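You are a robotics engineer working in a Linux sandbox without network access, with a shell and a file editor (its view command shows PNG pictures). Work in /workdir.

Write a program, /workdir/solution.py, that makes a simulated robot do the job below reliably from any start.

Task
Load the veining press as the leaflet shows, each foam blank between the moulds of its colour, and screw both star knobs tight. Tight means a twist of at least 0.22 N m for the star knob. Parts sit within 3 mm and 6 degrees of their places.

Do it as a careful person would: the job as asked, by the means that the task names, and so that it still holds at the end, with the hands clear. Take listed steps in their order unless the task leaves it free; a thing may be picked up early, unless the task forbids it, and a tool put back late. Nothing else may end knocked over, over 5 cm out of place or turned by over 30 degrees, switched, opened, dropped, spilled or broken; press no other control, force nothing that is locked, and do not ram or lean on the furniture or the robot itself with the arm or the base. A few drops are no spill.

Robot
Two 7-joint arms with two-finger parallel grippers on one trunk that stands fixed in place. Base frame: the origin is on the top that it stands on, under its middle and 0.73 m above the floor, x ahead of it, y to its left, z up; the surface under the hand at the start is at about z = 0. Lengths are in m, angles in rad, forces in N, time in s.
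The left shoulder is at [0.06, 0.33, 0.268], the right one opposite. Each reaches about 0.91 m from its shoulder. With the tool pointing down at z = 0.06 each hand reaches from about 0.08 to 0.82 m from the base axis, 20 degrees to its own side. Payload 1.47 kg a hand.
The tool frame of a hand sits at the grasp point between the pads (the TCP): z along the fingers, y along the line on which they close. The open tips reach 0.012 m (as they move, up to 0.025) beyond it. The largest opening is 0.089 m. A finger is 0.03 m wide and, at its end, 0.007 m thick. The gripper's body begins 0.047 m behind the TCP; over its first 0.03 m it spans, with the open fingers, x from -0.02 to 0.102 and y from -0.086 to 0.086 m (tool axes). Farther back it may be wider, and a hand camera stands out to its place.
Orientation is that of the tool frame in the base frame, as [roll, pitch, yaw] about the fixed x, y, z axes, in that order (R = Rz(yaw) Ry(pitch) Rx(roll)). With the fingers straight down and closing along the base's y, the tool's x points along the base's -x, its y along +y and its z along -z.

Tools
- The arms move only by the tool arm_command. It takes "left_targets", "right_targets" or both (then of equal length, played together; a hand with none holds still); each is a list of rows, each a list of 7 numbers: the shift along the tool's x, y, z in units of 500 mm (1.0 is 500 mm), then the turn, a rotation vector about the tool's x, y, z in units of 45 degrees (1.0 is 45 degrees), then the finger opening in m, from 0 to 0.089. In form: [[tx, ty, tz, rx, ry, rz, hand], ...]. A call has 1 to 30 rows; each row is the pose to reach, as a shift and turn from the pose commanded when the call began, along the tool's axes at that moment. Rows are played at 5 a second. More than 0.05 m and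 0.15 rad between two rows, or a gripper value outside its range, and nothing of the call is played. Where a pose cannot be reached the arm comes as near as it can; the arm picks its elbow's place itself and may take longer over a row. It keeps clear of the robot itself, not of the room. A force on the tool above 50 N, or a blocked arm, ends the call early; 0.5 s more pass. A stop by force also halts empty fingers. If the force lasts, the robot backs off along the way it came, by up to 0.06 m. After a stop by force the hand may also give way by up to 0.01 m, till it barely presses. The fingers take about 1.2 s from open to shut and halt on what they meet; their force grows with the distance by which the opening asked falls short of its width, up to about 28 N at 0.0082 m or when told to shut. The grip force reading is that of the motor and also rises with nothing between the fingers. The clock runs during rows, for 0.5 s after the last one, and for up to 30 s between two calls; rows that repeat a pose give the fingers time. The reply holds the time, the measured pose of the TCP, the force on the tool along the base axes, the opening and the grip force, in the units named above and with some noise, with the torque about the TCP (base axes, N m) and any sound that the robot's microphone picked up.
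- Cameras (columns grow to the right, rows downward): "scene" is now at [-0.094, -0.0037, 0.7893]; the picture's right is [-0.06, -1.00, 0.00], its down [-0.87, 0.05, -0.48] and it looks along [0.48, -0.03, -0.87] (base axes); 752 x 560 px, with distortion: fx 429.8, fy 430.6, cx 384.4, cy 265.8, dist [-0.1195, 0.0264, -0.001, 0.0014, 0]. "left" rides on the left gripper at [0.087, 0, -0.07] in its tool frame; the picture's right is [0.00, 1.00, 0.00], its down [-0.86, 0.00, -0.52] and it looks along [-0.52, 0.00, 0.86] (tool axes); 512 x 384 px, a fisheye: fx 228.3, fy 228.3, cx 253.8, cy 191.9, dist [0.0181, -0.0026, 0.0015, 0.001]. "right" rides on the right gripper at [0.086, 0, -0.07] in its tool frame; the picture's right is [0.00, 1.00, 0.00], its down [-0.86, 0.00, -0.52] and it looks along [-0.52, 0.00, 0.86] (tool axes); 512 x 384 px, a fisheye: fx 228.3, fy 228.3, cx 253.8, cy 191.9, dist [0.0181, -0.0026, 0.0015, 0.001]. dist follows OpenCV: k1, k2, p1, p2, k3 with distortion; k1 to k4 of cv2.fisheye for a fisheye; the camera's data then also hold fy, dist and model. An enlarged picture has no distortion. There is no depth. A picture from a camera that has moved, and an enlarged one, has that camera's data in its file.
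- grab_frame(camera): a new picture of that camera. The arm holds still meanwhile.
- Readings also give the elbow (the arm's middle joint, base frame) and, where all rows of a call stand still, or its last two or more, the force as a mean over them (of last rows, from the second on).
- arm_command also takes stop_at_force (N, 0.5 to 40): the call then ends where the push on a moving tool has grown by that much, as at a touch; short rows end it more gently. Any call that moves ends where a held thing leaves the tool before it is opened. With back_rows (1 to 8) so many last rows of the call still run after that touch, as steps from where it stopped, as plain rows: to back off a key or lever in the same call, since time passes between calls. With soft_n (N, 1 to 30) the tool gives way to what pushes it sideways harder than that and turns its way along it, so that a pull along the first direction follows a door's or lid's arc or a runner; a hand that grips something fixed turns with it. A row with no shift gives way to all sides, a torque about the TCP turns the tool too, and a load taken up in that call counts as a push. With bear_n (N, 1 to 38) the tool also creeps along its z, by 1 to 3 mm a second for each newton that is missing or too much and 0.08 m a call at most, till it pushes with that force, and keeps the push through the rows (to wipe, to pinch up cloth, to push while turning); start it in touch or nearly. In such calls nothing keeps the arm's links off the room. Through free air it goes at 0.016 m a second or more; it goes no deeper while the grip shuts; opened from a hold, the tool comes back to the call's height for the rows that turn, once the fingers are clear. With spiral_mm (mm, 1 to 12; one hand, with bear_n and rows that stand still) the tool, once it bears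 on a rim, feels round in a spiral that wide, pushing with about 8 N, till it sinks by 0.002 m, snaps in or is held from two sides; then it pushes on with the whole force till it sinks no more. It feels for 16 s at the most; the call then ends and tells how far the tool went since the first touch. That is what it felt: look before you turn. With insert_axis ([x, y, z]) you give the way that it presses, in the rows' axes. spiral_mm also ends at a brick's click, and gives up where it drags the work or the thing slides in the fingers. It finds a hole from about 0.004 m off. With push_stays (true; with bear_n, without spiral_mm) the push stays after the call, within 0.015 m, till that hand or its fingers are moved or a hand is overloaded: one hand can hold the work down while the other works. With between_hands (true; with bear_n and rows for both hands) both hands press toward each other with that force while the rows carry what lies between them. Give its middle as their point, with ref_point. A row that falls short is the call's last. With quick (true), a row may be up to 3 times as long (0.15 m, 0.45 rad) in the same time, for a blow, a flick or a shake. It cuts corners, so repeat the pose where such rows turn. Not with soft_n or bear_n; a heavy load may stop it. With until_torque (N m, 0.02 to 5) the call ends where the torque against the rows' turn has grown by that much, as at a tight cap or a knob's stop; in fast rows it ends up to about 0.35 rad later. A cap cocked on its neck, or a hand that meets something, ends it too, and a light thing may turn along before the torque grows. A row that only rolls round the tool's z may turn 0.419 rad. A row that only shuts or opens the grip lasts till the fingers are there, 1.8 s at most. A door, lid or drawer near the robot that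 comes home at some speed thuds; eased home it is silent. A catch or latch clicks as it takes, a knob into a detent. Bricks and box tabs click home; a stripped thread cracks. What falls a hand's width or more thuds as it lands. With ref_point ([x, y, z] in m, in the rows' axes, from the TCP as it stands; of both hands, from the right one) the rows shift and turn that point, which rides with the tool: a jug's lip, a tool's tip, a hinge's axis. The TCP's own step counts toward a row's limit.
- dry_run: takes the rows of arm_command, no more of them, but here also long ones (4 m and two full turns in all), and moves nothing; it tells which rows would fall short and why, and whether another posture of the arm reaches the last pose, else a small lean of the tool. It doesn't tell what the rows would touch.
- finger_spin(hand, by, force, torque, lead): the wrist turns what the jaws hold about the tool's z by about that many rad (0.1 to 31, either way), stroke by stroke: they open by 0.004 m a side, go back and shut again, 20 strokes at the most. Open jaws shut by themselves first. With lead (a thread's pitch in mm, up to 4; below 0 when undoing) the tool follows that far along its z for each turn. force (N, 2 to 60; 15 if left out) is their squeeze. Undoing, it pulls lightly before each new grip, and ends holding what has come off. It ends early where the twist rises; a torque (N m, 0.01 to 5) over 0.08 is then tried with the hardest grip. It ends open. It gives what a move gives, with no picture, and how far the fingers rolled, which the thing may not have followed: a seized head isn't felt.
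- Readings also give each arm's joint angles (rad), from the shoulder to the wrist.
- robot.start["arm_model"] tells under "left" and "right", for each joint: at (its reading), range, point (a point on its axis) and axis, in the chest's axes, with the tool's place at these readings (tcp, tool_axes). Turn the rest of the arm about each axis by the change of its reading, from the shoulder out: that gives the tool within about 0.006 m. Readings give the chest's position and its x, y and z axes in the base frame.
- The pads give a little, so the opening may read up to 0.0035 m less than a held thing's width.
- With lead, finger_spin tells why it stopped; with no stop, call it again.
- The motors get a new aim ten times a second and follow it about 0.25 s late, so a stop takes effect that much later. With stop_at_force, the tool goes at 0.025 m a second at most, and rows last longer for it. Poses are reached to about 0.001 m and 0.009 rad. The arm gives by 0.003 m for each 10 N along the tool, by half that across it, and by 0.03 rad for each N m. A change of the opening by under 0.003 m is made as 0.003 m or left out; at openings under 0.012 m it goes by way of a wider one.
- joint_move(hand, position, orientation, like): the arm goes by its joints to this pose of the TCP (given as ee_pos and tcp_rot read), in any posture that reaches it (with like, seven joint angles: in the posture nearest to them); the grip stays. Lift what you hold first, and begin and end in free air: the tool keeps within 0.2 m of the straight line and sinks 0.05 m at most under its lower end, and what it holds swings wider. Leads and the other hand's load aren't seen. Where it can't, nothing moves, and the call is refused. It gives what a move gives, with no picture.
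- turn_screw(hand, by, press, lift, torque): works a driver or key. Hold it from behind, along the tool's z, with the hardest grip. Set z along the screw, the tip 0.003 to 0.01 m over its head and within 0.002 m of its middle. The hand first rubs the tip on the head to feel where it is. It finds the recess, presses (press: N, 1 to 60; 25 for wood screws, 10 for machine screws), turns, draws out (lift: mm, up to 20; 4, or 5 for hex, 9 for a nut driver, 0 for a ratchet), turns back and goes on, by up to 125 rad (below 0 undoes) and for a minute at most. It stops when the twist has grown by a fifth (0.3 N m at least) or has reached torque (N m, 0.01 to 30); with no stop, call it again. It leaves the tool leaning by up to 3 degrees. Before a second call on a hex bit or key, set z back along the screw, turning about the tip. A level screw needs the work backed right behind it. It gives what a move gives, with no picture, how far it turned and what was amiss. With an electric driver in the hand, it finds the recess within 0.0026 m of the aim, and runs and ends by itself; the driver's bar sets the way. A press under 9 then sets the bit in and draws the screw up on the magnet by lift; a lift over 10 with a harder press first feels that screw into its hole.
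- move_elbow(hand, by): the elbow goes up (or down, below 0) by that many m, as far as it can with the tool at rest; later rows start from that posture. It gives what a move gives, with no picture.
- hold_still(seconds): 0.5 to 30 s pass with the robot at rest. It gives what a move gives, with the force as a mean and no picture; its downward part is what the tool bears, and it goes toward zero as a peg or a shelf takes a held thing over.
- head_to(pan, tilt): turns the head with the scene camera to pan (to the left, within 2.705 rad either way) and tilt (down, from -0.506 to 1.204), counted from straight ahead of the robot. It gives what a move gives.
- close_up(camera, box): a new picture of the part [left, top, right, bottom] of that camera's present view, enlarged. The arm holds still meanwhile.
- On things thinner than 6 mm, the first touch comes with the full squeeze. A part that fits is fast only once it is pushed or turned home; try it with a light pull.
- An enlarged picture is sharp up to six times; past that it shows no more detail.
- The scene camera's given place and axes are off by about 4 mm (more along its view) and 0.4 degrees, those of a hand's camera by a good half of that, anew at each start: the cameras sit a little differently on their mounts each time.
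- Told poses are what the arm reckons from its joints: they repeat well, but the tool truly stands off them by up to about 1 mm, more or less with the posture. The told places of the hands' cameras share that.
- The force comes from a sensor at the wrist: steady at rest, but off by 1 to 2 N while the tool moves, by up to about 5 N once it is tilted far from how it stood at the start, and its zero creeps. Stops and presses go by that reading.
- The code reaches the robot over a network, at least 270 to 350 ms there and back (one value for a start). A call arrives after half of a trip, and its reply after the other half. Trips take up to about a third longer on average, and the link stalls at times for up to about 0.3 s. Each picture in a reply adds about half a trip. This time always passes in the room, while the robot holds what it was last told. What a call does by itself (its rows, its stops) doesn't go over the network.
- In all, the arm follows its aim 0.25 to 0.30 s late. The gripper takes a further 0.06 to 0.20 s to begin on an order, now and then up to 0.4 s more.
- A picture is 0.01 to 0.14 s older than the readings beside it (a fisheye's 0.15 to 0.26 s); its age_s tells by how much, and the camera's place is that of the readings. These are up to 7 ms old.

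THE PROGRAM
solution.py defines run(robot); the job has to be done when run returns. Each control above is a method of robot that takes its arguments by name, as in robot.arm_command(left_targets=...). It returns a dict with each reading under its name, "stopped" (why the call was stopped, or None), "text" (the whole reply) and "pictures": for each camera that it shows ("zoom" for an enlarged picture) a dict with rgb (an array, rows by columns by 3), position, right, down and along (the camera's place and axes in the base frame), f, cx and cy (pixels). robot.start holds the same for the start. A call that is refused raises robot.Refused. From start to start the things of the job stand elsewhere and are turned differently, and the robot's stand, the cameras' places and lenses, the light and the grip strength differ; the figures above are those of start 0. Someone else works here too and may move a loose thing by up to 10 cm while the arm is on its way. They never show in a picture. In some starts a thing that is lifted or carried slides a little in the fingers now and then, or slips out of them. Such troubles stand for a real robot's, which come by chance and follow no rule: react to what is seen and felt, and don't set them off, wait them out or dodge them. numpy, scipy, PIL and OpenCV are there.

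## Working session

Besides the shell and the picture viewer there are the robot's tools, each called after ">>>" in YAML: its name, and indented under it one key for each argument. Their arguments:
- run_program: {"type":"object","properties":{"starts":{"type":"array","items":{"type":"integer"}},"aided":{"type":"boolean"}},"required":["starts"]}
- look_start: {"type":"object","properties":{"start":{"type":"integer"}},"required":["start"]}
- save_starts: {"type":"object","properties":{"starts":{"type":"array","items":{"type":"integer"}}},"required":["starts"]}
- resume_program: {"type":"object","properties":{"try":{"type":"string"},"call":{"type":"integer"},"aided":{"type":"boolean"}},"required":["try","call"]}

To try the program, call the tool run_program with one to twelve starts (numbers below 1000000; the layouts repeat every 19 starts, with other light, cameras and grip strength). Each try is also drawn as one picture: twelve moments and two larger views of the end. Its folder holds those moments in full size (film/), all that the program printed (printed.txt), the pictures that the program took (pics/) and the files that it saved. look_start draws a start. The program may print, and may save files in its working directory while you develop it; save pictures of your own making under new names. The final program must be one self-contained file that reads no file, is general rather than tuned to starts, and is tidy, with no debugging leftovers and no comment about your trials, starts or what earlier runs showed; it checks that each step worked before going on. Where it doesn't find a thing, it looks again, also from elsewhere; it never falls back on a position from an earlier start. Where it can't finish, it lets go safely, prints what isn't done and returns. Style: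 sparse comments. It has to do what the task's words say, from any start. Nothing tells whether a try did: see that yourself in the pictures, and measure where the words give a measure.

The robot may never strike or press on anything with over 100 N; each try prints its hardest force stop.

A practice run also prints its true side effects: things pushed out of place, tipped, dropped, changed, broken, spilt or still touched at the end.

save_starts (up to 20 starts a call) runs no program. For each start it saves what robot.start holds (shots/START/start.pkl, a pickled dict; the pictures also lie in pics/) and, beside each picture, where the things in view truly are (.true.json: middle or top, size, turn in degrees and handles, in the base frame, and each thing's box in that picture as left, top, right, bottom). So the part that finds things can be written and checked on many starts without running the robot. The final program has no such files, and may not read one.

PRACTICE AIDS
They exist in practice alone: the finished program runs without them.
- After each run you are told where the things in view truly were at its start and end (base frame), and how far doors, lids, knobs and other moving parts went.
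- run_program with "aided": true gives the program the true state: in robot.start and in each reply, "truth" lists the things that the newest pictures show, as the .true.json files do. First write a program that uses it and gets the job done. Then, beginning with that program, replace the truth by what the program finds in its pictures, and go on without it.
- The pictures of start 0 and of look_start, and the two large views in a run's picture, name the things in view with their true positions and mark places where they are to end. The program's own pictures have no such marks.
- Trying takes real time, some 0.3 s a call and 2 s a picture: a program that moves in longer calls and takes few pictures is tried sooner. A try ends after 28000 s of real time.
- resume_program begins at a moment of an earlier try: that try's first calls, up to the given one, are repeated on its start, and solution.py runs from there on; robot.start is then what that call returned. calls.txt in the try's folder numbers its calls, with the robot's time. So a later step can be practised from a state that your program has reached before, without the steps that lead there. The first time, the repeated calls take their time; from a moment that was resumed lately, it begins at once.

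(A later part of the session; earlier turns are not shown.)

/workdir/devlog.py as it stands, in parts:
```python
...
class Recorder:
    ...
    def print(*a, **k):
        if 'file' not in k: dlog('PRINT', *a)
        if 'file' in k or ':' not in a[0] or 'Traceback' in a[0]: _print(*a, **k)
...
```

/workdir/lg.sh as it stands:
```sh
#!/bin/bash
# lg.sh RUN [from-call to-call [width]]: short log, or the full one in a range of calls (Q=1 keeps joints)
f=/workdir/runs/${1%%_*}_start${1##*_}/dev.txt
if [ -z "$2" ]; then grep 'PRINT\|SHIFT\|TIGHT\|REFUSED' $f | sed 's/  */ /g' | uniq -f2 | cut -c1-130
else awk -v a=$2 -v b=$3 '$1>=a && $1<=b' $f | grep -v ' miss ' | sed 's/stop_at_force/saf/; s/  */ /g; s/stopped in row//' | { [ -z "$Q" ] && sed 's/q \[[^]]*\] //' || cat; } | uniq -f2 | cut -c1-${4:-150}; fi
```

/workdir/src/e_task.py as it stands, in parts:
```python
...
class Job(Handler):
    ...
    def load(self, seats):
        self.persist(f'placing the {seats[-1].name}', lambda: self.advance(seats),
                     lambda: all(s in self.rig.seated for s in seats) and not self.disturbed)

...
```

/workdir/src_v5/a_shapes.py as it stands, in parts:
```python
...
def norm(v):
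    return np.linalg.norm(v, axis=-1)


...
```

>>> run_program:
  starts: [122,141,160,179,115,116,117,118,119,120,121,123]

```text
start 122: the program ran to its end; ended at 904 s after 437 calls; force stops 0; side effects: none; picture: runs/038_start122/film.png
truly, at the start (base frame, m): lower leaf mould middle [0.239, 0.455, 0.015], turned -90.0 degrees; leaf blank middle [0.239, 0.29, 0.017], turned -90.0 degrees; upper leaf mould middle [0.239, 0.37, 0.016], turned -90.0 degrees; stop sleeve middle [0.202, 0.067, 0.022], turned 49.0 degrees; thick washer middle [0.239, -0.155, 0.017], turned -90.0 degrees; lower petal mould middle [0.339, 0.455, 0.015], turned -90.0 degrees; petal blank middle [0.341, 0.287, 0.017], turned -93.0 degrees; upper petal mould middle [0.339, 0.37, 0.016], turned -90.0 degrees; stop sleeve middle [0.459, -0.182, 0.022], turned -84.0 degrees; thick washer middle [0.339, -0.155, 0.017], turned -90.0 degrees; press bar middle [0.383, 0.209, 0.023], turned -84.0 degrees; star knob middle [0.239, -0.257, 0.016], turned -139.0 degrees; star knob middle [0.339, -0.24, 0.016], turned -90.0 degrees; press leaflet middle [0.6, 0.104, 0.133], turned -91.0 degrees; press project board middle [0.324, 0.1, 0.009], turned -90.0 degrees; press base middle [0.284, 0.1, 0.046], turned -90.0 degrees
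truly, at the end (base frame, m): lower leaf mould middle [0.284, 0.136, 0.027], turned -90.0 degrees; leaf blank middle [0.283, 0.138, 0.03], turned -90.0 degrees; upper leaf mould middle [0.284, 0.136, 0.04], turned -90.0 degrees; stop sleeve middle [0.283, 0.005, 0.034], turned -64.0 degrees; thick washer middle [0.283, 0.005, 0.065], turned 107.0 degrees; lower petal mould middle [0.283, 0.063, 0.027], turned -90.0 degrees; petal blank middle [0.284, 0.064, 0.03], turned -90.0 degrees; upper petal mould middle [0.283, 0.064, 0.041], turned -90.0 degrees; stop sleeve middle [0.283, 0.195, 0.034], turned 35.0 degrees; thick washer middle [0.282, 0.195, 0.065], turned 10.0 degrees; press bar middle [0.283, 0.099, 0.056], turned -90.0 degrees; star knob middle [0.283, 0.005, 0.077], turned 68.0 degrees; star knob middle [0.283, 0.195, 0.077], turned -4.0 degrees
The press is loaded and both knobs are tight.
calls 437 time 904.0 cpu 42

start 141: the program ran to its end; ended at 912 s after 453 calls; force stops 0; side effects: none; picture: runs/038_start141/film.png
truly, at the start (base frame, m): lower leaf mould middle [0.239, 0.455, 0.015], turned -90.0 degrees; leaf blank middle [0.239, 0.29, 0.017], turned -90.0 degrees; upper leaf mould middle [0.239, 0.37, 0.016], turned -90.0 degrees; stop sleeve middle [0.202, 0.067, 0.022], turned 48.0 degrees; thick washer middle [0.239, -0.155, 0.017], turned -90.0 degrees; lower petal mould middle [0.339, 0.455, 0.015], turned -90.0 degrees; petal blank middle [0.341, 0.287, 0.017], turned -93.0 degrees; upper petal mould middle [0.339, 0.37, 0.016], turned -90.0 degrees; stop sleeve middle [0.459, -0.182, 0.022], turned -84.0 degrees; thick washer middle [0.339, -0.155, 0.017], turned -90.0 degrees; press bar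 middle [0.383, 0.209, 0.023], turned -84.0 degrees; star knob middle [0.239, -0.257, 0.016], turned -139.0 degrees; star knob middle [0.339, -0.24, 0.016], turned -90.0 degrees; press leaflet middle [0.6, 0.104, 0.133], turned -91.0 degrees; press base middle [0.284, 0.1, 0.046], turned -90.0 degrees; press project board middle [0.324, 0.1, 0.009], turned -90.0 degrees
truly, at the end (base frame, m): lower leaf mould middle [0.286, 0.135, 0.027], turned -90.0 degrees; leaf blank middle [0.287, 0.135, 0.03], turned 90.0 degrees; upper leaf mould middle [0.285, 0.136, 0.04], turned -90.0 degrees; stop sleeve middle [0.285, 0.003, 0.034], turned 50.0 degrees; thick washer middle [0.286, 0.004, 0.065], turned 59.0 degrees; lower petal mould middle [0.286, 0.061, 0.027], turned -90.0 degrees; petal blank middle [0.287, 0.062, 0.03], turned -90.0 degrees; upper petal mould middle [0.287, 0.061, 0.04], turned -90.0 degrees; stop sleeve middle [0.286, 0.194, 0.034], turned 155.0 degrees; thick washer middle [0.287, 0.193, 0.065], turned 82.0 degrees; press bar middle [0.286, 0.099, 0.056], turned -91.0 degrees; star knob middle [0.285, 0.003, 0.077], turned 123.0 degrees; star knob middle [0.286, 0.193, 0.077], turned 10.0 degrees
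The press is loaded and both knobs are tight.
calls 453 time 911.5 cpu 44

start 160: the program ran to its end; ended at 1714 s after 477 calls; force stops 0; side effects: none; picture: runs/038_start160/film.png
truly, at the start (base frame, m): lower leaf mould middle [0.239, 0.455, 0.015], turned -90.0 degrees; leaf blank middle [0.239, 0.29, 0.017], turned -90.0 degrees; upper leaf mould middle [0.239, 0.37, 0.016], turned -90.0 degrees; stop sleeve middle [0.202, 0.067, 0.022], turned 49.0 degrees; thick washer middle [0.239, -0.155, 0.017], turned -90.0 degrees; lower petal mould middle [0.339, 0.455, 0.015], turned -90.0 degrees; petal blank middle [0.341, 0.287, 0.017], turned -93.0 degrees; upper petal mould middle [0.339, 0.37, 0.016], turned -90.0 degrees; stop sleeve middle [0.459, -0.182, 0.022], turned -84.0 degrees; thick washer middle [0.339, -0.155, 0.017], turned -90.0 degrees; press bar middle [0.383, 0.209, 0.023], turned -84.0 degrees; star knob middle [0.239, -0.257, 0.016], turned -139.0 degrees; star knob middle [0.339, -0.24, 0.016], turned -90.0 degrees; press leaflet middle [0.6, 0.104, 0.133], turned -91.0 degrees; press project board middle [0.324, 0.1, 0.009], turned -90.0 degrees; press base middle [0.284, 0.1, 0.046], turned -90.0 degrees
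truly, at the end (base frame, m): lower leaf mould middle [0.284, 0.137, 0.027], turned -90.0 degrees; leaf blank middle [0.284, 0.137, 0.03], turned -90.0 degrees; upper leaf mould middle [0.239, 0.37, 0.016], turned -90.0 degrees; stop sleeve middle [0.202, 0.067, 0.022], turned 49.0 degrees; thick washer middle [0.239, -0.155, 0.017], turned -90.0 degrees; lower petal mould middle [0.284, 0.062, 0.027], turned -90.0 degrees; petal blank middle [0.353, 0.285, 0.029], turned -89.0 degrees; upper petal mould middle [0.39, 0.459, 0.016], turned 0.0 degrees; stop sleeve middle [0.459, -0.182, 0.022], turned -84.0 degrees; thick washer middle [0.339, -0.155, 0.017], turned -90.0 degrees; press bar middle [0.386, 0.21, 0.018], turned -88.0 degrees; star knob middle [0.239, -0.257, 0.016], turned -139.0 degrees; star knob middle [0.339, -0.24, 0.016], turned -90.0 degrees
Gave up placing the petal blank
calls 477 time 1714.1 cpu 1036

start 179: the program ran to its end; ended at 930 s after 452 calls; force stops 0; side effects: none; picture: runs/038_start179/film.png
truly, at the start (base frame, m): lower leaf mould middle [0.239, 0.455, 0.015], turned -90.0 degrees; leaf blank middle [0.239, 0.29, 0.017], turned -90.0 degrees; upper leaf mould middle [0.239, 0.37, 0.016], turned -90.0 degrees; stop sleeve middle [0.202, 0.067, 0.022], turned 49.0 degrees; thick washer middle [0.239, -0.155, 0.017], turned -90.0 degrees; lower petal mould middle [0.339, 0.455, 0.015], turned -90.0 degrees; petal blank middle [0.341, 0.287, 0.017], turned -93.0 degrees; upper petal mould middle [0.339, 0.37, 0.016], turned -90.0 degrees; stop sleeve middle [0.459, -0.182, 0.022], turned -84.0 degrees; thick washer middle [0.339, -0.155, 0.017], turned -90.0 degrees; press bar middle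 [0.383, 0.209, 0.023], turned -84.0 degrees; star knob middle [0.239, -0.257, 0.016], turned -139.0 degrees; star knob middle [0.339, -0.24, 0.016], turned -90.0 degrees; press leaflet middle [0.6, 0.104, 0.133], turned -91.0 degrees; press project board middle [0.324, 0.1, 0.009], turned -90.0 degrees; press base middle [0.284, 0.1, 0.046], turned -90.0 degrees
truly, at the end (base frame, m): lower leaf mould middle [0.282, 0.137, 0.027], turned -90.0 degrees; leaf blank middle [0.281, 0.138, 0.03], turned -89.0 degrees; upper leaf mould middle [0.282, 0.137, 0.04], turned -90.0 degrees; stop sleeve middle [0.282, 0.006, 0.034], turned -91.0 degrees; thick washer middle [0.283, 0.005, 0.065], turned -23.0 degrees; lower petal mould middle [0.282, 0.064, 0.027], turned -89.0 degrees; petal blank middle [0.283, 0.064, 0.03], turned -89.0 degrees; upper petal mould middle [0.282, 0.064, 0.041], turned -89.0 degrees; stop sleeve middle [0.281, 0.195, 0.034], turned -2.0 degrees; thick washer middle [0.281, 0.195, 0.065], turned 52.0 degrees; press bar middle [0.282, 0.1, 0.056], turned -90.0 degrees; star knob middle [0.282, 0.005, 0.077], turned 10.0 degrees; star knob middle [0.281, 0.195, 0.077], turned -51.0 degrees
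The press is loaded and both knobs are tight.
calls 452 time 929.6 cpu 48

start 115: the program ran to its end; ended at 845 s after 446 calls; force stops 0; side effects: none; picture: runs/038_start115/film.png
truly, at the start (base frame, m): lower leaf mould middle [0.289, 0.355, 0.015], turned -90.0 degrees; leaf blank middle [0.289, 0.19, 0.017], turned -90.0 degrees; upper leaf mould middle [0.275, 0.281, 0.016], turned -13.0 degrees; stop sleeve middle [0.248, -0.288, 0.022], turned -133.0 degrees; thick washer middle [0.289, -0.255, 0.017], turned -90.0 degrees; lower petal mould middle [0.389, 0.355, 0.015], turned -90.0 degrees; petal blank middle [0.389, 0.19, 0.017], turned -90.0 degrees; upper petal mould middle [0.389, 0.27, 0.016], turned -90.0 degrees; stop sleeve middle [0.472, -0.138, 0.022], turned 176.0 degrees; thick washer middle [0.389, -0.255, 0.017], turned -90.0 degrees; press bar middle [0.479, 0.0, 0.022], turned -90.0 degrees; star knob middle [0.289, -0.34, 0.016], turned -90.0 degrees; star knob middle [0.389, -0.34, 0.016], turned -90.0 degrees; press leaflet middle [0.639, 0.0, 0.133], turned -90.0 degrees; press project board middle [0.374, 0.0, 0.009], turned -90.0 degrees; press base middle [0.334, 0.0, 0.046], turned -90.0 degrees
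truly, at the end (base frame, m): lower leaf mould middle [0.333, 0.037, 0.027], turned -90.0 degrees; leaf blank middle [0.334, 0.037, 0.03], turned -91.0 degrees; upper leaf mould middle [0.333, 0.038, 0.04], turned -90.0 degrees; stop sleeve middle [0.333, -0.096, 0.034], turned 141.0 degrees; thick washer middle [0.334, -0.096, 0.065], turned 37.0 degrees; lower petal mould middle [0.334, -0.038, 0.027], turned -90.0 degrees; petal blank middle [0.335, -0.037, 0.03], turned -90.0 degrees; upper petal mould middle [0.334, -0.038, 0.04], turned -90.0 degrees; stop sleeve middle [0.334, 0.094, 0.034], turned -75.0 degrees; thick washer middle [0.333, 0.094, 0.065], turned -38.0 degrees; press bar middle [0.333, 0.0, 0.056], turned -90.0 degrees; star knob middle [0.334, -0.096, 0.077], turned -169.0 degrees; star knob middle [0.333, 0.094, 0.077], turned 125.0 degrees
The press is loaded and both knobs are tight.
calls 446 time 844.9 cpu 42

start 116: the program ran to its end; ended at 2009 s after 699 calls; force stops 0; side effects: none; picture: runs/038_start116/film.png
truly, at the start (base frame, m): lower leaf mould middle [0.246, 0.319, 0.015], turned -104.0 degrees; leaf blank middle [0.239, 0.14, 0.017], turned -90.0 degrees; upper leaf mould middle [0.239, 0.22, 0.016], turned -90.0 degrees; stop sleeve middle [0.211, -0.467, 0.016], turned 100.0 degrees; thick washer middle [0.239, -0.305, 0.017], turned -90.0 degrees; lower petal mould middle [0.349, 0.314, 0.015], turned -132.0 degrees; petal blank middle [0.339, 0.14, 0.017], turned -90.0 degrees; upper petal mould middle [0.339, 0.22, 0.016], turned -90.0 degrees; stop sleeve middle [0.185, -0.341, 0.022], turned -150.0 degrees; thick washer middle [0.339, -0.305, 0.017], turned -90.0 degrees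; press bar middle [0.413, -0.229, 0.017], turned -104.0 degrees; star knob middle [0.239, -0.39, 0.016], turned -90.0 degrees; star knob middle [0.332, -0.397, 0.016], turned 169.0 degrees; press leaflet middle [0.592, -0.089, 0.133], turned -90.0 degrees; press project board middle [0.324, -0.05, 0.009], turned -90.0 degrees; press base middle [0.284, -0.05, 0.046], turned -90.0 degrees
truly, at the end (base frame, m): lower leaf mould middle [0.426, 0.221, 0.027], turned -75.0 degrees; leaf blank middle [0.427, 0.221, 0.03], turned -77.0 degrees; upper leaf mould middle [0.426, 0.221, 0.04], turned -76.0 degrees; stop sleeve middle [0.412, 0.278, 0.034], turned -134.0 degrees; thick washer middle [0.239, -0.305, 0.017], turned -90.0 degrees; lower petal mould middle [0.444, 0.15, 0.027], turned -75.0 degrees; petal blank middle [0.445, 0.15, 0.03], turned -76.0 degrees; upper petal mould middle [0.445, 0.15, 0.04], turned -74.0 degrees; stop sleeve middle [0.46, 0.094, 0.034], turned 159.0 degrees; thick washer middle [0.339, -0.305, 0.017], turned -90.0 degrees; press bar middle [0.429, 0.186, 0.075], turned 100.0 degrees; star knob middle [0.239, -0.39, 0.016], turned -90.0 degrees; star knob middle [0.332, -0.397, 0.016], turned 170.0 degrees; press base middle [0.436, 0.186, 0.046], turned -75.0 degrees
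Gave up placing the bar
calls 699 time 2007.4 cpu 974

start 117: the program ran to its end; ended at 1017 s after 511 calls; force stops 0; side effects: none; picture: runs/038_start117/film.png
truly, at the start (base frame, m): lower leaf mould middle [0.289, 0.255, 0.015], turned -90.0 degrees; leaf blank middle [0.289, 0.09, 0.017], turned -90.0 degrees; upper leaf mould middle [0.289, 0.17, 0.016], turned -90.0 degrees; stop sleeve middle [0.488, -0.292, 0.022], turned 18.0 degrees; thick washer middle [0.289, -0.355, 0.017], turned -90.0 degrees; lower petal mould middle [0.379, 0.268, 0.015], turned 14.0 degrees; petal blank middle [0.389, 0.09, 0.017], turned -90.0 degrees; upper petal mould middle [0.371, 0.151, 0.016], turned -4.0 degrees; stop sleeve middle [0.485, -0.414, 0.022], turned -170.0 degrees; thick washer middle [0.389, -0.355, 0.017], turned -90.0 degrees; press bar middle [0.459, -0.022, 0.022], turned -91.0 degrees; star knob middle [0.289, -0.44, 0.016], turned -90.0 degrees; star knob middle [0.389, -0.44, 0.016], turned -90.0 degrees; press leaflet middle [0.639, -0.1, 0.133], turned -90.0 degrees; press project board middle [0.374, -0.1, 0.009], turned -90.0 degrees; press base middle [0.334, -0.1, 0.046], turned -90.0 degrees
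truly, at the end (base frame, m): lower leaf mould middle [0.331, -0.062, 0.027], turned -91.0 degrees; leaf blank middle [0.331, -0.061, 0.03], turned -90.0 degrees; upper leaf mould middle [0.331, -0.062, 0.04], turned -91.0 degrees; stop sleeve middle [0.33, -0.193, 0.034], turned -157.0 degrees; thick washer middle [0.33, -0.193, 0.065], turned 50.0 degrees; lower petal mould middle [0.33, -0.136, 0.027], turned -91.0 degrees; petal blank middle [0.33, -0.135, 0.03], turned -92.0 degrees; upper petal mould middle [0.33, -0.137, 0.04], turned -91.0 degrees; stop sleeve middle [0.332, -0.004, 0.034], turned -47.0 degrees; thick washer middle [0.333, -0.004, 0.065], turned 52.0 degrees; press bar middle [0.331, -0.098, 0.056], turned 89.0 degrees; star knob middle [0.33, -0.194, 0.077], turned -111.0 degrees; star knob middle [0.333, -0.004, 0.077], turned 59.0 degrees
The press is loaded and both knobs are tight.
calls 511 time 1017.2 cpu 75

start 118: the program ran to its end; ended at 895 s after 434 calls; force stops 0; side effects: none; picture: runs/038_start118/film.png
truly, at the start (base frame, m): lower leaf mould middle [0.224, 0.458, 0.015], turned 149.0 degrees; leaf blank middle [0.239, 0.29, 0.017], turned -90.0 degrees; upper leaf mould middle [0.239, 0.37, 0.016], turned -90.0 degrees; stop sleeve middle [0.368, 0.013, 0.022], turned 103.0 degrees; thick washer middle [0.239, -0.155, 0.017], turned -90.0 degrees; lower petal mould middle [0.339, 0.455, 0.015], turned -90.0 degrees; petal blank middle [0.339, 0.29, 0.017], turned -90.0 degrees; upper petal mould middle [0.353, 0.37, 0.016], turned 130.0 degrees; stop sleeve middle [0.208, -0.196, 0.022], turned -169.0 degrees; thick washer middle [0.339, -0.155, 0.017], turned -90.0 degrees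; press bar middle [0.429, 0.1, 0.022], turned -90.0 degrees; star knob middle [0.239, -0.24, 0.016], turned -90.0 degrees; star knob middle [0.356, -0.241, 0.016], turned -20.0 degrees; press leaflet middle [0.589, 0.1, 0.133], turned -90.0 degrees; press project board middle [0.324, 0.1, 0.009], turned -90.0 degrees; press base middle [0.284, 0.1, 0.046], turned -90.0 degrees
truly, at the end (base frame, m): lower leaf mould middle [0.284, 0.137, 0.027], turned -90.0 degrees; leaf blank middle [0.283, 0.137, 0.03], turned -90.0 degrees; upper leaf mould middle [0.284, 0.138, 0.04], turned -90.0 degrees; stop sleeve middle [0.285, 0.194, 0.034], turned -159.0 degrees; thick washer middle [0.283, 0.005, 0.065], turned -128.0 degrees; lower petal mould middle [0.284, 0.063, 0.027], turned -90.0 degrees; petal blank middle [0.285, 0.063, 0.03], turned -90.0 degrees; upper petal mould middle [0.284, 0.063, 0.041], turned -90.0 degrees; stop sleeve middle [0.283, 0.004, 0.034], turned 36.0 degrees; thick washer middle [0.285, 0.195, 0.065], turned 82.0 degrees; press bar middle [0.284, 0.1, 0.056], turned -90.0 degrees; star knob middle [0.283, 0.004, 0.077], turned 120.0 degrees; star knob middle [0.284, 0.194, 0.077], turned 124.0 degrees
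The press is loaded and both knobs are tight.
calls 434 time 894.7 cpu 40

start 119: the program ran to its end; ended at 849 s after 434 calls; force stops 0; side effects: none; picture: runs/038_start119/film.png
truly, at the start (base frame, m): lower leaf mould middle [0.239, 0.405, 0.015], turned -90.0 degrees; leaf blank middle [0.239, 0.24, 0.017], turned -90.0 degrees; upper leaf mould middle [0.239, 0.32, 0.016], turned -90.0 degrees; stop sleeve middle [0.389, -0.262, 0.022], turned -160.0 degrees; thick washer middle [0.239, -0.205, 0.017], turned -90.0 degrees; lower petal mould middle [0.339, 0.405, 0.015], turned -90.0 degrees; petal blank middle [0.339, 0.24, 0.017], turned -90.0 degrees; upper petal mould middle [0.355, 0.322, 0.016], turned 134.0 degrees; stop sleeve middle [0.197, -0.037, 0.022], turned -162.0 degrees; thick washer middle [0.339, -0.205, 0.017], turned -90.0 degrees; press bar middle [0.418, 0.013, 0.022], turned 81.0 degrees; star knob middle [0.239, -0.29, 0.016], turned -90.0 degrees; star knob middle [0.339, -0.29, 0.016], turned -90.0 degrees; press base middle [0.284, 0.05, 0.046], turned -90.0 degrees; press project board middle [0.324, 0.05, 0.009], turned -90.0 degrees; press leaflet middle [0.596, 0.033, 0.133], turned -89.0 degrees
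truly, at the end (base frame, m): lower leaf mould middle [0.284, 0.089, 0.027], turned -90.0 degrees; leaf blank middle [0.285, 0.089, 0.03], turned -91.0 degrees; upper leaf mould middle [0.285, 0.089, 0.04], turned -90.0 degrees; stop sleeve middle [0.284, 0.146, 0.034], turned -158.0 degrees; thick washer middle [0.283, -0.044, 0.065], turned 152.0 degrees; lower petal mould middle [0.283, 0.015, 0.027], turned -90.0 degrees; petal blank middle [0.282, 0.014, 0.03], turned -92.0 degrees; upper petal mould middle [0.283, 0.016, 0.04], turned -90.0 degrees; stop sleeve middle [0.283, -0.043, 0.034], turned 140.0 degrees; thick washer middle [0.285, 0.146, 0.065], turned 110.0 degrees; press bar middle [0.283, 0.051, 0.056], turned -91.0 degrees; star knob middle [0.283, -0.044, 0.077], turned -122.0 degrees; star knob middle [0.285, 0.146, 0.077], turned 178.0 degrees
The press is loaded and both knobs are tight.
calls 434 time 849.0 cpu 44

start 120: the program ran to its end; ended at 1090 s after 535 calls; force stops 0; side effects: none; picture: runs/038_start120/film.png
truly, at the start (base frame, m): lower leaf mould middle [0.289, 0.455, 0.015], turned -90.0 degrees; leaf blank middle [0.289, 0.29, 0.017], turned -90.0 degrees; upper leaf mould middle [0.294, 0.379, 0.016], turned -23.0 degrees; stop sleeve middle [0.353, -0.13, 0.022], turned 79.0 degrees; thick washer middle [0.289, -0.155, 0.017], turned -90.0 degrees; lower petal mould middle [0.408, 0.447, 0.015], turned 17.0 degrees; petal blank middle [0.389, 0.29, 0.017], turned -90.0 degrees; upper petal mould middle [0.389, 0.37, 0.016], turned -90.0 degrees; stop sleeve middle [0.23, 0.206, 0.022], turned -150.0 degrees; thick washer middle [0.389, -0.155, 0.017], turned -90.0 degrees; press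 bar middle [0.223, 0.009, 0.012], turned -84.0 degrees; star knob middle [0.289, -0.24, 0.016], turned -90.0 degrees; star knob middle [0.389, -0.24, 0.016], turned -90.0 degrees; press base middle [0.334, 0.1, 0.046], turned -90.0 degrees; press project board middle [0.374, 0.1, 0.009], turned -90.0 degrees; press leaflet middle [0.639, 0.1, 0.133], turned -90.0 degrees
truly, at the end (base frame, m): lower leaf mould middle [0.332, 0.137, 0.027], turned -90.0 degrees; leaf blank middle [0.331, 0.136, 0.03], turned -90.0 degrees; upper leaf mould middle [0.332, 0.138, 0.04], turned -90.0 degrees; stop sleeve middle [0.332, 0.195, 0.034], turned 75.0 degrees; thick washer middle [0.33, 0.005, 0.065], turned 53.0 degrees; lower petal mould middle [0.331, 0.063, 0.027], turned -90.0 degrees; petal blank middle [0.331, 0.062, 0.03], turned -89.0 degrees; upper petal mould middle [0.331, 0.063, 0.04], turned -90.0 degrees; stop sleeve middle [0.33, 0.006, 0.034], turned -157.0 degrees; thick washer middle [0.332, 0.195, 0.065], turned 9.0 degrees; press bar middle [0.331, 0.101, 0.056], turned -91.0 degrees; star knob middle [0.332, 0.195, 0.077], turned 59.0 degrees; star knob middle [0.33, 0.005, 0.077], turned -67.0 degrees
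The press is loaded and both knobs are tight.
calls 535 time 1089.5 cpu 61

start 121: the program ran to its end; ended at 822 s after 414 calls; force stops 0; side effects: none; picture: runs/038_start121/film.png
truly, at the start (base frame, m): lower leaf mould middle [0.289, 0.355, 0.015], turned -90.0 degrees; leaf blank middle [0.289, 0.19, 0.017], turned -90.0 degrees; upper leaf mould middle [0.271, 0.265, 0.016], turned 167.0 degrees; stop sleeve middle [0.256, -0.413, 0.016], turned 107.0 degrees; thick washer middle [0.289, -0.255, 0.017], turned -90.0 degrees; lower petal mould middle [0.389, 0.355, 0.015], turned -90.0 degrees; petal blank middle [0.389, 0.19, 0.017], turned -90.0 degrees; upper petal mould middle [0.403, 0.267, 0.016], turned -63.0 degrees; stop sleeve middle [0.438, -0.148, 0.022], turned 172.0 degrees; thick washer middle [0.389, -0.255, 0.017], turned -90.0 degrees; press bar middle [0.479, 0.0, 0.022], turned -90.0 degrees; star knob middle [0.289, -0.34, 0.016], turned -90.0 degrees; star knob middle [0.389, -0.34, 0.016], turned -90.0 degrees; press base middle [0.334, 0.0, 0.046], turned -90.0 degrees; press project board middle [0.374, 0.0, 0.009], turned -90.0 degrees; press leaflet middle [0.639, 0.0, 0.133], turned -90.0 degrees
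truly, at the end (base frame, m): lower leaf mould middle [0.336, 0.037, 0.027], turned -90.0 degrees; leaf blank middle [0.336, 0.036, 0.03], turned -91.0 degrees; upper leaf mould middle [0.335, 0.038, 0.04], turned -90.0 degrees; stop sleeve middle [0.334, -0.095, 0.034], turned 89.0 degrees; thick washer middle [0.334, -0.095, 0.065], turned -140.0 degrees; lower petal mould middle [0.334, -0.037, 0.027], turned -90.0 degrees; petal blank middle [0.334, -0.037, 0.03], turned -90.0 degrees; upper petal mould middle [0.334, -0.038, 0.04], turned -90.0 degrees; stop sleeve middle [0.336, 0.095, 0.034], turned 175.0 degrees; thick washer middle [0.336, 0.096, 0.065], turned -82.0 degrees; press bar middle [0.335, 0.001, 0.056], turned 90.0 degrees; star knob middle [0.335, -0.095, 0.077], turned -115.0 degrees; star knob middle [0.335, 0.095, 0.077], turned -2.0 degrees
The press is loaded and both knobs are tight.
calls 414 time 821.5 cpu 41

start 123: the program ran to its end; ended at 901 s after 452 calls; force stops 0; side effects: none; picture: runs/038_start123/film.png
truly, at the start (base frame, m): lower leaf mould middle [0.282, 0.295, 0.015], turned 87.0 degrees; leaf blank middle [0.289, 0.14, 0.017], turned -90.0 degrees; upper leaf mould middle [0.289, 0.22, 0.016], turned -90.0 degrees; stop sleeve middle [0.242, -0.283, 0.022], turned -126.0 degrees; thick washer middle [0.289, -0.305, 0.017], turned -90.0 degrees; lower petal mould middle [0.389, 0.305, 0.015], turned -90.0 degrees; petal blank middle [0.389, 0.14, 0.017], turned -90.0 degrees; upper petal mould middle [0.389, 0.22, 0.016], turned -90.0 degrees; stop sleeve middle [0.35, -0.229, 0.022], turned 33.0 degrees; thick washer middle [0.389, -0.305, 0.017], turned -90.0 degrees; press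 bar middle [0.467, -0.255, 0.012], turned -88.0 degrees; star knob middle [0.289, -0.39, 0.016], turned -90.0 degrees; star knob middle [0.376, -0.373, 0.016], turned -169.0 degrees; press base middle [0.334, -0.05, 0.046], turned -90.0 degrees; press project board middle [0.374, -0.05, 0.009], turned -90.0 degrees; press leaflet middle [0.639, -0.05, 0.133], turned -90.0 degrees
truly, at the end (base frame, m): lower leaf mould middle [0.335, -0.012, 0.027], turned -91.0 degrees; leaf blank middle [0.336, -0.013, 0.03], turned -91.0 degrees; upper leaf mould middle [0.335, -0.013, 0.041], turned -91.0 degrees; stop sleeve middle [0.333, -0.144, 0.034], turned 145.0 degrees; thick washer middle [0.333, -0.144, 0.065], turned 45.0 degrees; lower petal mould middle [0.334, -0.086, 0.027], turned -90.0 degrees; petal blank middle [0.333, -0.087, 0.03], turned -91.0 degrees; upper petal mould middle [0.335, -0.086, 0.041], turned -90.0 degrees; stop sleeve middle [0.336, 0.045, 0.034], turned -125.0 degrees; thick washer middle [0.335, 0.046, 0.065], turned -10.0 degrees; press bar middle [0.334, -0.048, 0.056], turned 89.0 degrees; star knob middle [0.334, -0.144, 0.077], turned -60.0 degrees; star knob middle [0.335, 0.046, 0.077], turned 5.0 degrees
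The press is loaded and both knobs are tight.
calls 452 time 900.7 cpu 47
```

```bash
cd /workdir; cp -r src src_v6; echo == 116; ./lg.sh 038_116 | head -50; echo == 160;  ./lg.sh 038_160 | head -30; for i in 122 141 179 117 120; do echo == $i; ./lg.sh 038_$i | grep -v TIGHT; done
```

```text
== 116
 96 174.5 PRINT placing the leaf blank: the leaf blank slipped out
 110 188.8 SHIFT audit 3
 167 288.2 PRINT placing the upper petal mould: the upper petal mould slipped out
 185 309.3 SHIFT audit 5
 274 507.9 PRINT placing the bar: the bar does not sit right
 291 553.1 PRINT placing the bar: the press base is not where it was
 326 669.9 PRINT placing the bar: the bar is nowhere to be seen
 699 2007.4 PRINT Gave up placing the bar
 699 2007.4 PRINT Not done: placing the bar, placing the washer, placing the washer, placing the knob, placing the knob, tightenin
== 160
 105 185.6 PRINT placing the petal blank: the petal blank is not where it was
 124 257.5 SHIFT audit 3
 127 260.9 SHIFT petal blank False
 127 260.9 SHIFT drag petal blank False
 141 292.5 SHIFT upper petal mould True
 144 294.1 PRINT placing the petal blank: the petal blank is not where it was
 174 434.3 PRINT placing the petal blank: the petal blank is nowhere to be seen
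 233 699.8 SHIFT audit 3
 239 706.2 PRINT placing the petal blank: the petal blank is not where it was
 269 837.1 PRINT placing the petal blank: the petal blank is nowhere to be seen
 300 948.1 SHIFT audit 3
 303 951.9 PRINT placing the petal blank: the petal blank is not where it was
 333 1077.0 PRINT placing the petal blank: the petal blank is nowhere to be seen
 476 1708.6 PRINT Gave up placing the petal blank
 477 1714.1 PRINT Not done: placing the petal blank, placing the upper leaf mould, placing the upper petal mould, placing the slee
== 122
 37 78.3 SHIFT petal blank False
 53 115.5 SHIFT bar True
 437 904.0 PRINT The press is loaded and both knobs are tight.
== 141
 37 78.7 SHIFT petal blank False
 53 116.1 SHIFT bar True
 110 214.6 PRINT placing the leaf blank: the leaf blank slipped out
 119 225.4 SHIFT audit 2
 453 911.5 PRINT The press is loaded and both knobs are tight.
== 179
 34 74.2 SHIFT petal blank False
 50 113.5 SHIFT bar True
 200 366.9 PRINT placing the sleeve: the fingers missed the sleeve
 208 378.1 SHIFT audit 6
 212 386.8 PRINT placing the sleeve: the sleeve is not where it was
 219 397.1 SHIFT audit 6
 452 929.6 PRINT The press is loaded and both knobs are tight.
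== 117
 113 194.6 PRINT placing the petal blank: the fingers missed the petal blank
 131 217.9 SHIFT audit 2
 136 229.3 PRINT placing the petal blank: the leaf blank cannot be taken as planned
 145 256.4 SHIFT nudge leaf blank True
 156 275.6 PRINT placing the petal blank: the leaf blank cannot be taken as planned
 164 302.2 SHIFT nudge leaf blank True
 176 321.4 PRINT placing the petal blank: the leaf blank cannot be taken as planned
 183 344.6 SHIFT nudge leaf blank True
 196 357.8 SHIFT audit 3
 511 1017.2 PRINT The press is loaded and both knobs are tight.
== 120
 40 89.6 PRINT placing the lower leaf mould: the lower leaf mould slipped out
 42 91.1 SHIFT audit 0
 150 279.7 PRINT placing the upper leaf mould: the fingers missed the upper leaf mould
 166 299.5 SHIFT audit 4
 170 305.0 PRINT placing the upper leaf mould: the upper leaf mould is not where it was
 183 324.6 SHIFT audit 4
 332 608.2 PRINT placing the knob: the knob slipped out
 334 609.6 SHIFT audit 11
 357 651.9 PRINT placing the knob: the knob cannot be taken as planned
 357 651.9 SHIFT audit 12
 370 687.5 SHIFT knob True
 377 701.5 PRINT placing the knob: the knob cannot be taken as planned
 377 701.5 SHIFT audit 12
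 392 742.2 SHIFT knob True
 400 759.4 PRINT placing the knob: the knob slipped out
 403 761.9 SHIFT audit 12
 535 1089.5 PRINT The press is loaded and both knobs are tight.
```

```bash
cd /workdir && ./lg.sh 038_116 236 300 170 | grep -v 'veins'
```

```text
 236 417.1 . arm_c l 19 {'saf': 5} [ 191.9 -339.8 48.3] F [-0.4, -0.3, 0.8] Mz -0.02 w 0.0321 0.1 
 237 418.8 . arm_c l 1 [ 191.9 -339.9 48.7] F [-0.4, -0.2, 1.0] Mz -0.02 w 0.0175 28.0 
 238 421.1 . arm_c l 7 [ 191.8 -339.7 154.4] F [-0.4, -0.3, -0.2] Mz -0.03 w 0.0175 28.2 
 238 421.1 picked sleeve left cost 5.96 lean 0.26 open 0.032 hold [ 4.61 0.49 42.99] r[3113.56 5.1 -410.23]
 239 423.1 . joint l [ 280.3 -245.5 185.1] F [0.0, -0.9, 1.2] Mz -0.02 w 0.0175 27.8 
 240 424.9 . joint l [ 288.8 -151.9 154.8] F [-0.2, -0.2, 0.8] Mz -0.03 w 0.0167 27.6 
 241 424.9 hold [ -2.79 -1.23 -43.88] r[ 409.5 -1.2 3107.25]
 243 424.9 base [284.6 -47.38 5.82] r[ 0. 0. -3.26]
 244 428.1 . arm_c l 1 [ 287.4 -150.2 154.4] F [-0.2, -0.4, 0.7] Mz -0.03 w 0.0167 27.8 
 245 431.6 . arm_c l 11 {'saf': 4} [ 287.7 -150.7 122.3] F [0.0, 0.0, 1.1] Mz -0.01 w 0.0167 28.2 
 246 435.8 . arm_c l 8 {'saf': 5} [ 287. -150.5 60.8] F [0.1, -0.1, 2.1] Mz -0.02 w 0.0167 27.9 
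 247 437.5 . arm_c l 1 [ 286.9 -150.6 59.5] F [0.0, -0.2, 0.6] Mz -0.02 w 0.024 0.1 
 248 439.6 . arm_c l 6 [ 287.3 -150.4 140.1] F [0.0, -0.3, 0.6] Mz 0.0 w 0.024 0.1 
 250 439.6 base [284.75 -47.49 5.51] r[ 0. 0. -3.6]
 250 439.6 SEAT sleeve [-0.18 -0.6 0.08] r[ 4.62 4.24 -22.81]
 250 439.6 MARK advance 
 251 444.5 . joint l [370.8 366.7 300.5] F [-0.1, 0.3, 0.1] Mz -0.01 w 0.024 0.0 
 252 448.9 . joint r [ 412. -227.4 138.3] F [0.0, 0.0, 0.3] Mz 0.02 w 0.024 0.0 
 253 450.5 . arm_c r 1 [ 412. -227.4 138.2] F [-0.1, 0.0, 0.2] Mz 0.02 w 0.0664 0.0 
 254 450.5 gather missing []
 254 450.5 inspect bar True [ 413.86 -229.97 12.29] r[ 33.51 4.19 -242.47]
 255 452.6 . arm_c r 2 [ 413.5 -230.9 117.2] F [0.0, 0.0, 0.2] Mz 0.01 w 0.0664 0.1 
 256 459.1 . arm_c r 20 {'saf': 5} [ 413.6 -231.5 36.6] F [-0.2, 0.1, 0.1] Mz 0.01 w 0.0664 0.0 
 257 460.8 . arm_c r 1 [ 413.6 -231.6 36.7] F [-0.5, 0.1, 0.5] Mz 0.07 w 0.0521 28.0 
 258 463.0 . arm_c r 7 [ 412.8 -231.5 140. ] F [-0.2, 0.1, -0.9] Mz 0.01 w 0.0521 27.2 
 258 463.0 picked bar right cost 0.43 lean 0.03 open 0.066 hold [-0.79 -0.17 24.45] r[-2216.53 2224.42 7.37]
 259 467.4 . joint r [370.1 -46.6 136.2] F [0.0, 0.0, -1.0] Mz 0.02 w 0.0521 27.5 
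 261 467.4 hold [ 2.41 0.67 -25.43] r[ 3.76 -15.61 -1572.34]
 262 467.4 base [283.7 -50.6 5.82] r[ 0. 0. -11.82]
 263 471.3 . arm_c r 5 [282.4 -48.3 136.7] F [-0.2, 0.1, -0.7] Mz 0.01 w 0.0521 27.6 
 264 474.8 . arm_c r 11 {'saf': 4} [282.8 -48.3 105.4] F [-0.4, 0.7, 2.4] Mz -0.02 w 0.0521 28.7 
 265 476.3 . arm_c r 7 {'saf': 5} [281.6 -48.4 94.7] F [0.8, 4.8, -8.5] Mz -0.08 w 0.0521 27.5  2 (right hand): the force on the tool changed by as much as was asked; the
 266 493.8 . arm_c r 7 {'bear_n': 8, 'spiral_mm': 1.5} [282.9 -49. 93. ] F [1.4, 9.4, 6.6] Mz -0.29 w 0.0521 27.6 
 267 495.1 . arm_c r 6 {'saf': 5} [282.9 -49.1 92.9] F [-0.7, 0.9, 0.2] Mz -0.07 w 0.0521 27.3  1 (right hand): the force on the tool changed by as much as was asked; the
 268 496.9 . arm_c r 1 [283. -49. 92.8] F [-0.1, 0.4, 0.2] Mz 0.01 w 0.0591 0.0 
 269 498.4 . arm_c r 3 [282.9 -49.2 134.2] F [-0.2, 0.2, 0.5] Mz 0.01 w 0.0591 0.1 
 270 498.4 base [283.77 -52.11 6.42] r[0. 0. 5.8]
 270 498.4 SEAT bar None
 271 502.9 . joint r [305.6 -52.3 170.2] F [-0.4, 0.4, 0.2] Mz 0.01 w 0.0591 0.2 
 272 502.9 base [284.52 -52.04 5.75] r[0. 0. 5.38]
 272 502.9 SEAT bar None
 273 507.9 . joint r [266.6 -62.8 170.2] F [-0.3, 0.0, 0.2] Mz 0.01 w 0.0591 0.0 
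 274 507.9 base [283.55 -52.03 5.82] r[0. 0. 7.11]
 274 507.9 SEAT bar None
 274 507.9 PRINT placing the bar: the bar does not sit right
 274 507.9 MARK regroup 
 274 507.9 MARK advance 
 275 512.0 . joint r [ 370.2 -472.4 300.1] F [-0.2, 0.4, 0.5] Mz 0.0 w 0.0591 0.0 
 276 515.6 . joint l [265.4 -62.2 169.9] F [-0.2, -0.1, 0.0] Mz -0.01 w 0.024 0.1 
 277 515.6 base [283.78 -49.91 5.65] r[0. 0. 5.03]
 277 515.6 SEAT bar None
 278 517.9 . joint l [263. -62. 180.1] F [-0.2, 0.1, 0.0] Mz -0.02 w 0.024 0.0 
 279 517.9 gather (['bar'],) missing ['bar']
 279 517.9 scrutinize bar 0.0 False
 279 517.9 scrutinize bar 0.92 [283.72 -49.57 68.83] r[ 21.64 -248.79 -3122.21]
 279 517.9 MARK advance 
 280 529.9 . joint l [370.1 367. 300. ] F [-0.3, 0.2, 0.1] Mz -0.01 w 0.024 0.1 
 281 533.3 . joint r [284.5 -46.2 136.4] F [-0.2, 0.4, 0.2] Mz 0.02 w 0.0591 0.0 
 282 534.8 . arm_c r 1 [284.5 -46.1 136.3] F [-0.3, 0.3, 0.1] Mz 0.02 w 0.0664 0.1 
 283 534.8 gather missing []
 283 534.8 scrutinize bar 0.83 [283.81 -51.43 69. ] r[ 37.6 -248.42 -3122.49]
 283 534.8 inspect bar True [283.82 -51.43 69. ] r[ 37.51 -248.38 -3122.45]
 284 543.1 . arm_c r 1 [281.9 -47.8 119.1] F [-0.5, 0.4, 0.1] Mz 0.02 w 0.0664 0.1 
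 285 547.5 . arm_c r 17 {'saf': 5} [282.7 -47.8 92.8] F [-0.6, 0.4, 0.2] Mz 0.02 w 0.0664 0.1 
 286 549.1 . arm_c r 1 [282.8 -47.7 93. ] F [-0.8, 0.1, 0.6] Mz 0.04 w 0.0521 28.1 
 287 551.6 . arm_c r 4 [281.8 -47.1 153.9] F [-0.7, 0.2, -18.7] Mz 0.02 w 0.0521 27.9 
 287 551.6 picked bar right cost 1.51 lean 0.16 open 0.066 hold [ 0.24 0.44 24.3 ] r[ 2218.54 -2218.32 -4.76]
 288 553.1 . joint r [198.7 -50.1 136.3] F [-0.2, 0.1, -18.3] Mz 0.01 w 0.0521 27.8 
 290 553.1 hold [ 0.4 0.22 -25.77] r[ 13.59 -19.21 -1574.74]
 291 553.1 PRINT placing the bar: the press base is not where it was
 291 553.1 MARK regroup 
 292 556.5 . arm_c r 1 [198.8 -50.6 141.4] F [-0.3, 0.2, -18.4] Mz 0.01 w 0.0521 28.4 
 293 559.9 . joint r [435.1 192.5 154.1] F [-0.2, 0.1, 0.5] Mz 0.0 w 0.0405 0.0 stopped (right hand): the held thing left the tool; the commanded pose is now the measured
 294 563.3 . joint r [ 370.6 -472.4 300.2] F [-0.3, 0.3, 0.5] Mz 0.01 w 0.0405 0.1 
 297 563.3 MARK advance 
 298 573.1 . joint l [414.1 180.1 180.3] F [-0.2, 0.0, 0.2] Mz -0.01 w 0.024 0.0 
 299 573.1 gather (['bar'],) missing ['bar']
 299 573.1 scrutinize bar 0.0 False
 300 580.6 . joint l [370.5 366.7 300.1] F [-0.3, 0.1, 0.3] Mz -0.01 w 0.024 0.1 
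```

```bash
cd /workdir && cat > t.py <<'E'
import glob,pickle,re,numpy as np
np.set_printoptions(precision=2,suppress=True,linewidth=200)
rows=[]
for d in sorted(glob.glob('runs/0[23]*_start*')):
    try: L=open(d+'/dev.txt').read().splitlines(); start,rec=pickle.load(open(d+'/rec.pkl','rb'))
    except Exception: continue
    first=int(L[0].split()[0]) if L else 0
    off=0 if first<3 else None
    if off is None: continue
    hold=False
    for l in L:
        if 'picked' in l: hold='picked bar' in l
        if hold and "{'stop_at_force': 4}" in l and ' 11 {' in l:
            c=int(l.split()[0]); h='left' if 'left_targets' in rec[c-1][1] else 'right'
            g=lambda k,key: np.array(rec[k][2][h+key])
            F=g(c-1,'_wrist_force')-g(c-2,'_wrist_force'); M=g(c-1,'_moment')-g(c-2,'_moment')
            nxt=rec[c]; F2=g(c,'_wrist_force')-g(c-2,'_wrist_force'); M2=g(c,'_moment')-g(c-2,'_moment')
            rows.append((d[5:],c,F,M,bool(rec[c-1][2]['stopped']),g(c-1,'_ee_pos')[2],F2,M2,g(c,'_ee_pos')[2],'bear' if 'bear_n' in nxt[1] else ''))
print(len(rows))
quiet=[r for r in rows if abs(r[2][2])<0.8 and np.linalg.norm(r[3][:2])<0.06]
print('quiet',len(quiet),'max F',np.max([abs(r[2]) for r in quiet],0),'max M',np.max([abs(r[3]) for r in quiet],0))
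for r in rows:
    if not any(r is q for q in quiet): print(*r)
print('slide: ',np.percentile([np.linalg.norm(r[7][:2]) for r in quiet],(50,75,90,100)),np.percentile([r[6][2] for r in quiet],(0,10,50,90,100)))
E
python t.py
```

```text
42
quiet 31 max F [0.6 0.4 0.5] max M [0.05 0.05 0.04]
026_start58 224 [-0.1  0.7 -0.1] [-0.05 -0.11  0.03] False 0.1045 [ 1.1 -0.9  3.2] [ 0.27 -0.15  0.05] 0.0761 
026_start59 232 [-0.5 -0.5  0.2] [ 0.06 -0.07  0.  ] False 0.104 [ 0.  -0.4  2. ] [-0.03  0.01 -0.01] 0.0759 
036_start91 282 [0.7 0.  0.3] [0.01 0.1  0.  ] False 0.1051 [0.4 0.5 3. ] [0.03 0.07 0.  ] 0.0765 
036_start93 229 [-0.4 -0.1  0.1] [ 0.01 -0.08  0.  ] False 0.1039 [-0.4 -0.2  3.2] [ 0.   -0.03  0.  ] 0.0758 
037_start104 252 [-0.4  0.1  0.5] [ 0.   -0.07 -0.01] False 0.1046 [-0.8 -0.6  3.8] [-0.01  0.01  0.  ] 0.0761 
037_start110 277 [-0.8  0.  -0.2] [ 0.03 -0.1   0.01] False 0.1046 [-0.5 -0.2  2.5] [ 0.22 -0.1   0.01] 0.0759 
037_start111 329 [-0.4 -0.3  0. ] [ 0.04 -0.08  0.  ] False 0.1036 [-0.6 -0.7  3.1] [ 0.22 -0.05  0.04] 0.0749 
038_start116 264 [-0.2  0.6  3.1] [-0.3   0.01 -0.03] False 0.1054 [ 1.   4.7 -7.8] [ 0.1  -0.03 -0.09] 0.0947 
038_start122 247 [-0.1  0.5 -0.3] [-0.07  0.   -0.01] True 0.1094 [ 0.1  0.2 -0.4] [-0.04  0.05  0.02] 0.0953 bear
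038_start141 273 [-0.4 -0.3  0.4] [ 0.02 -0.06  0.  ] False 0.1047 [-0.4 -0.1  0.7] [-0.02 -0.05  0.  ] 0.0759 
038_start179 273 [-0.1  0.4  0. ] [-0.07 -0.01  0.  ] False 0.1037 [-0.3  0.   2.3] [ 0.16 -0.04  0.01] 0.0746 
slide:  [0.08 0.16 0.22 0.38] [0.  1.3 3.  3.9 4.4]
```

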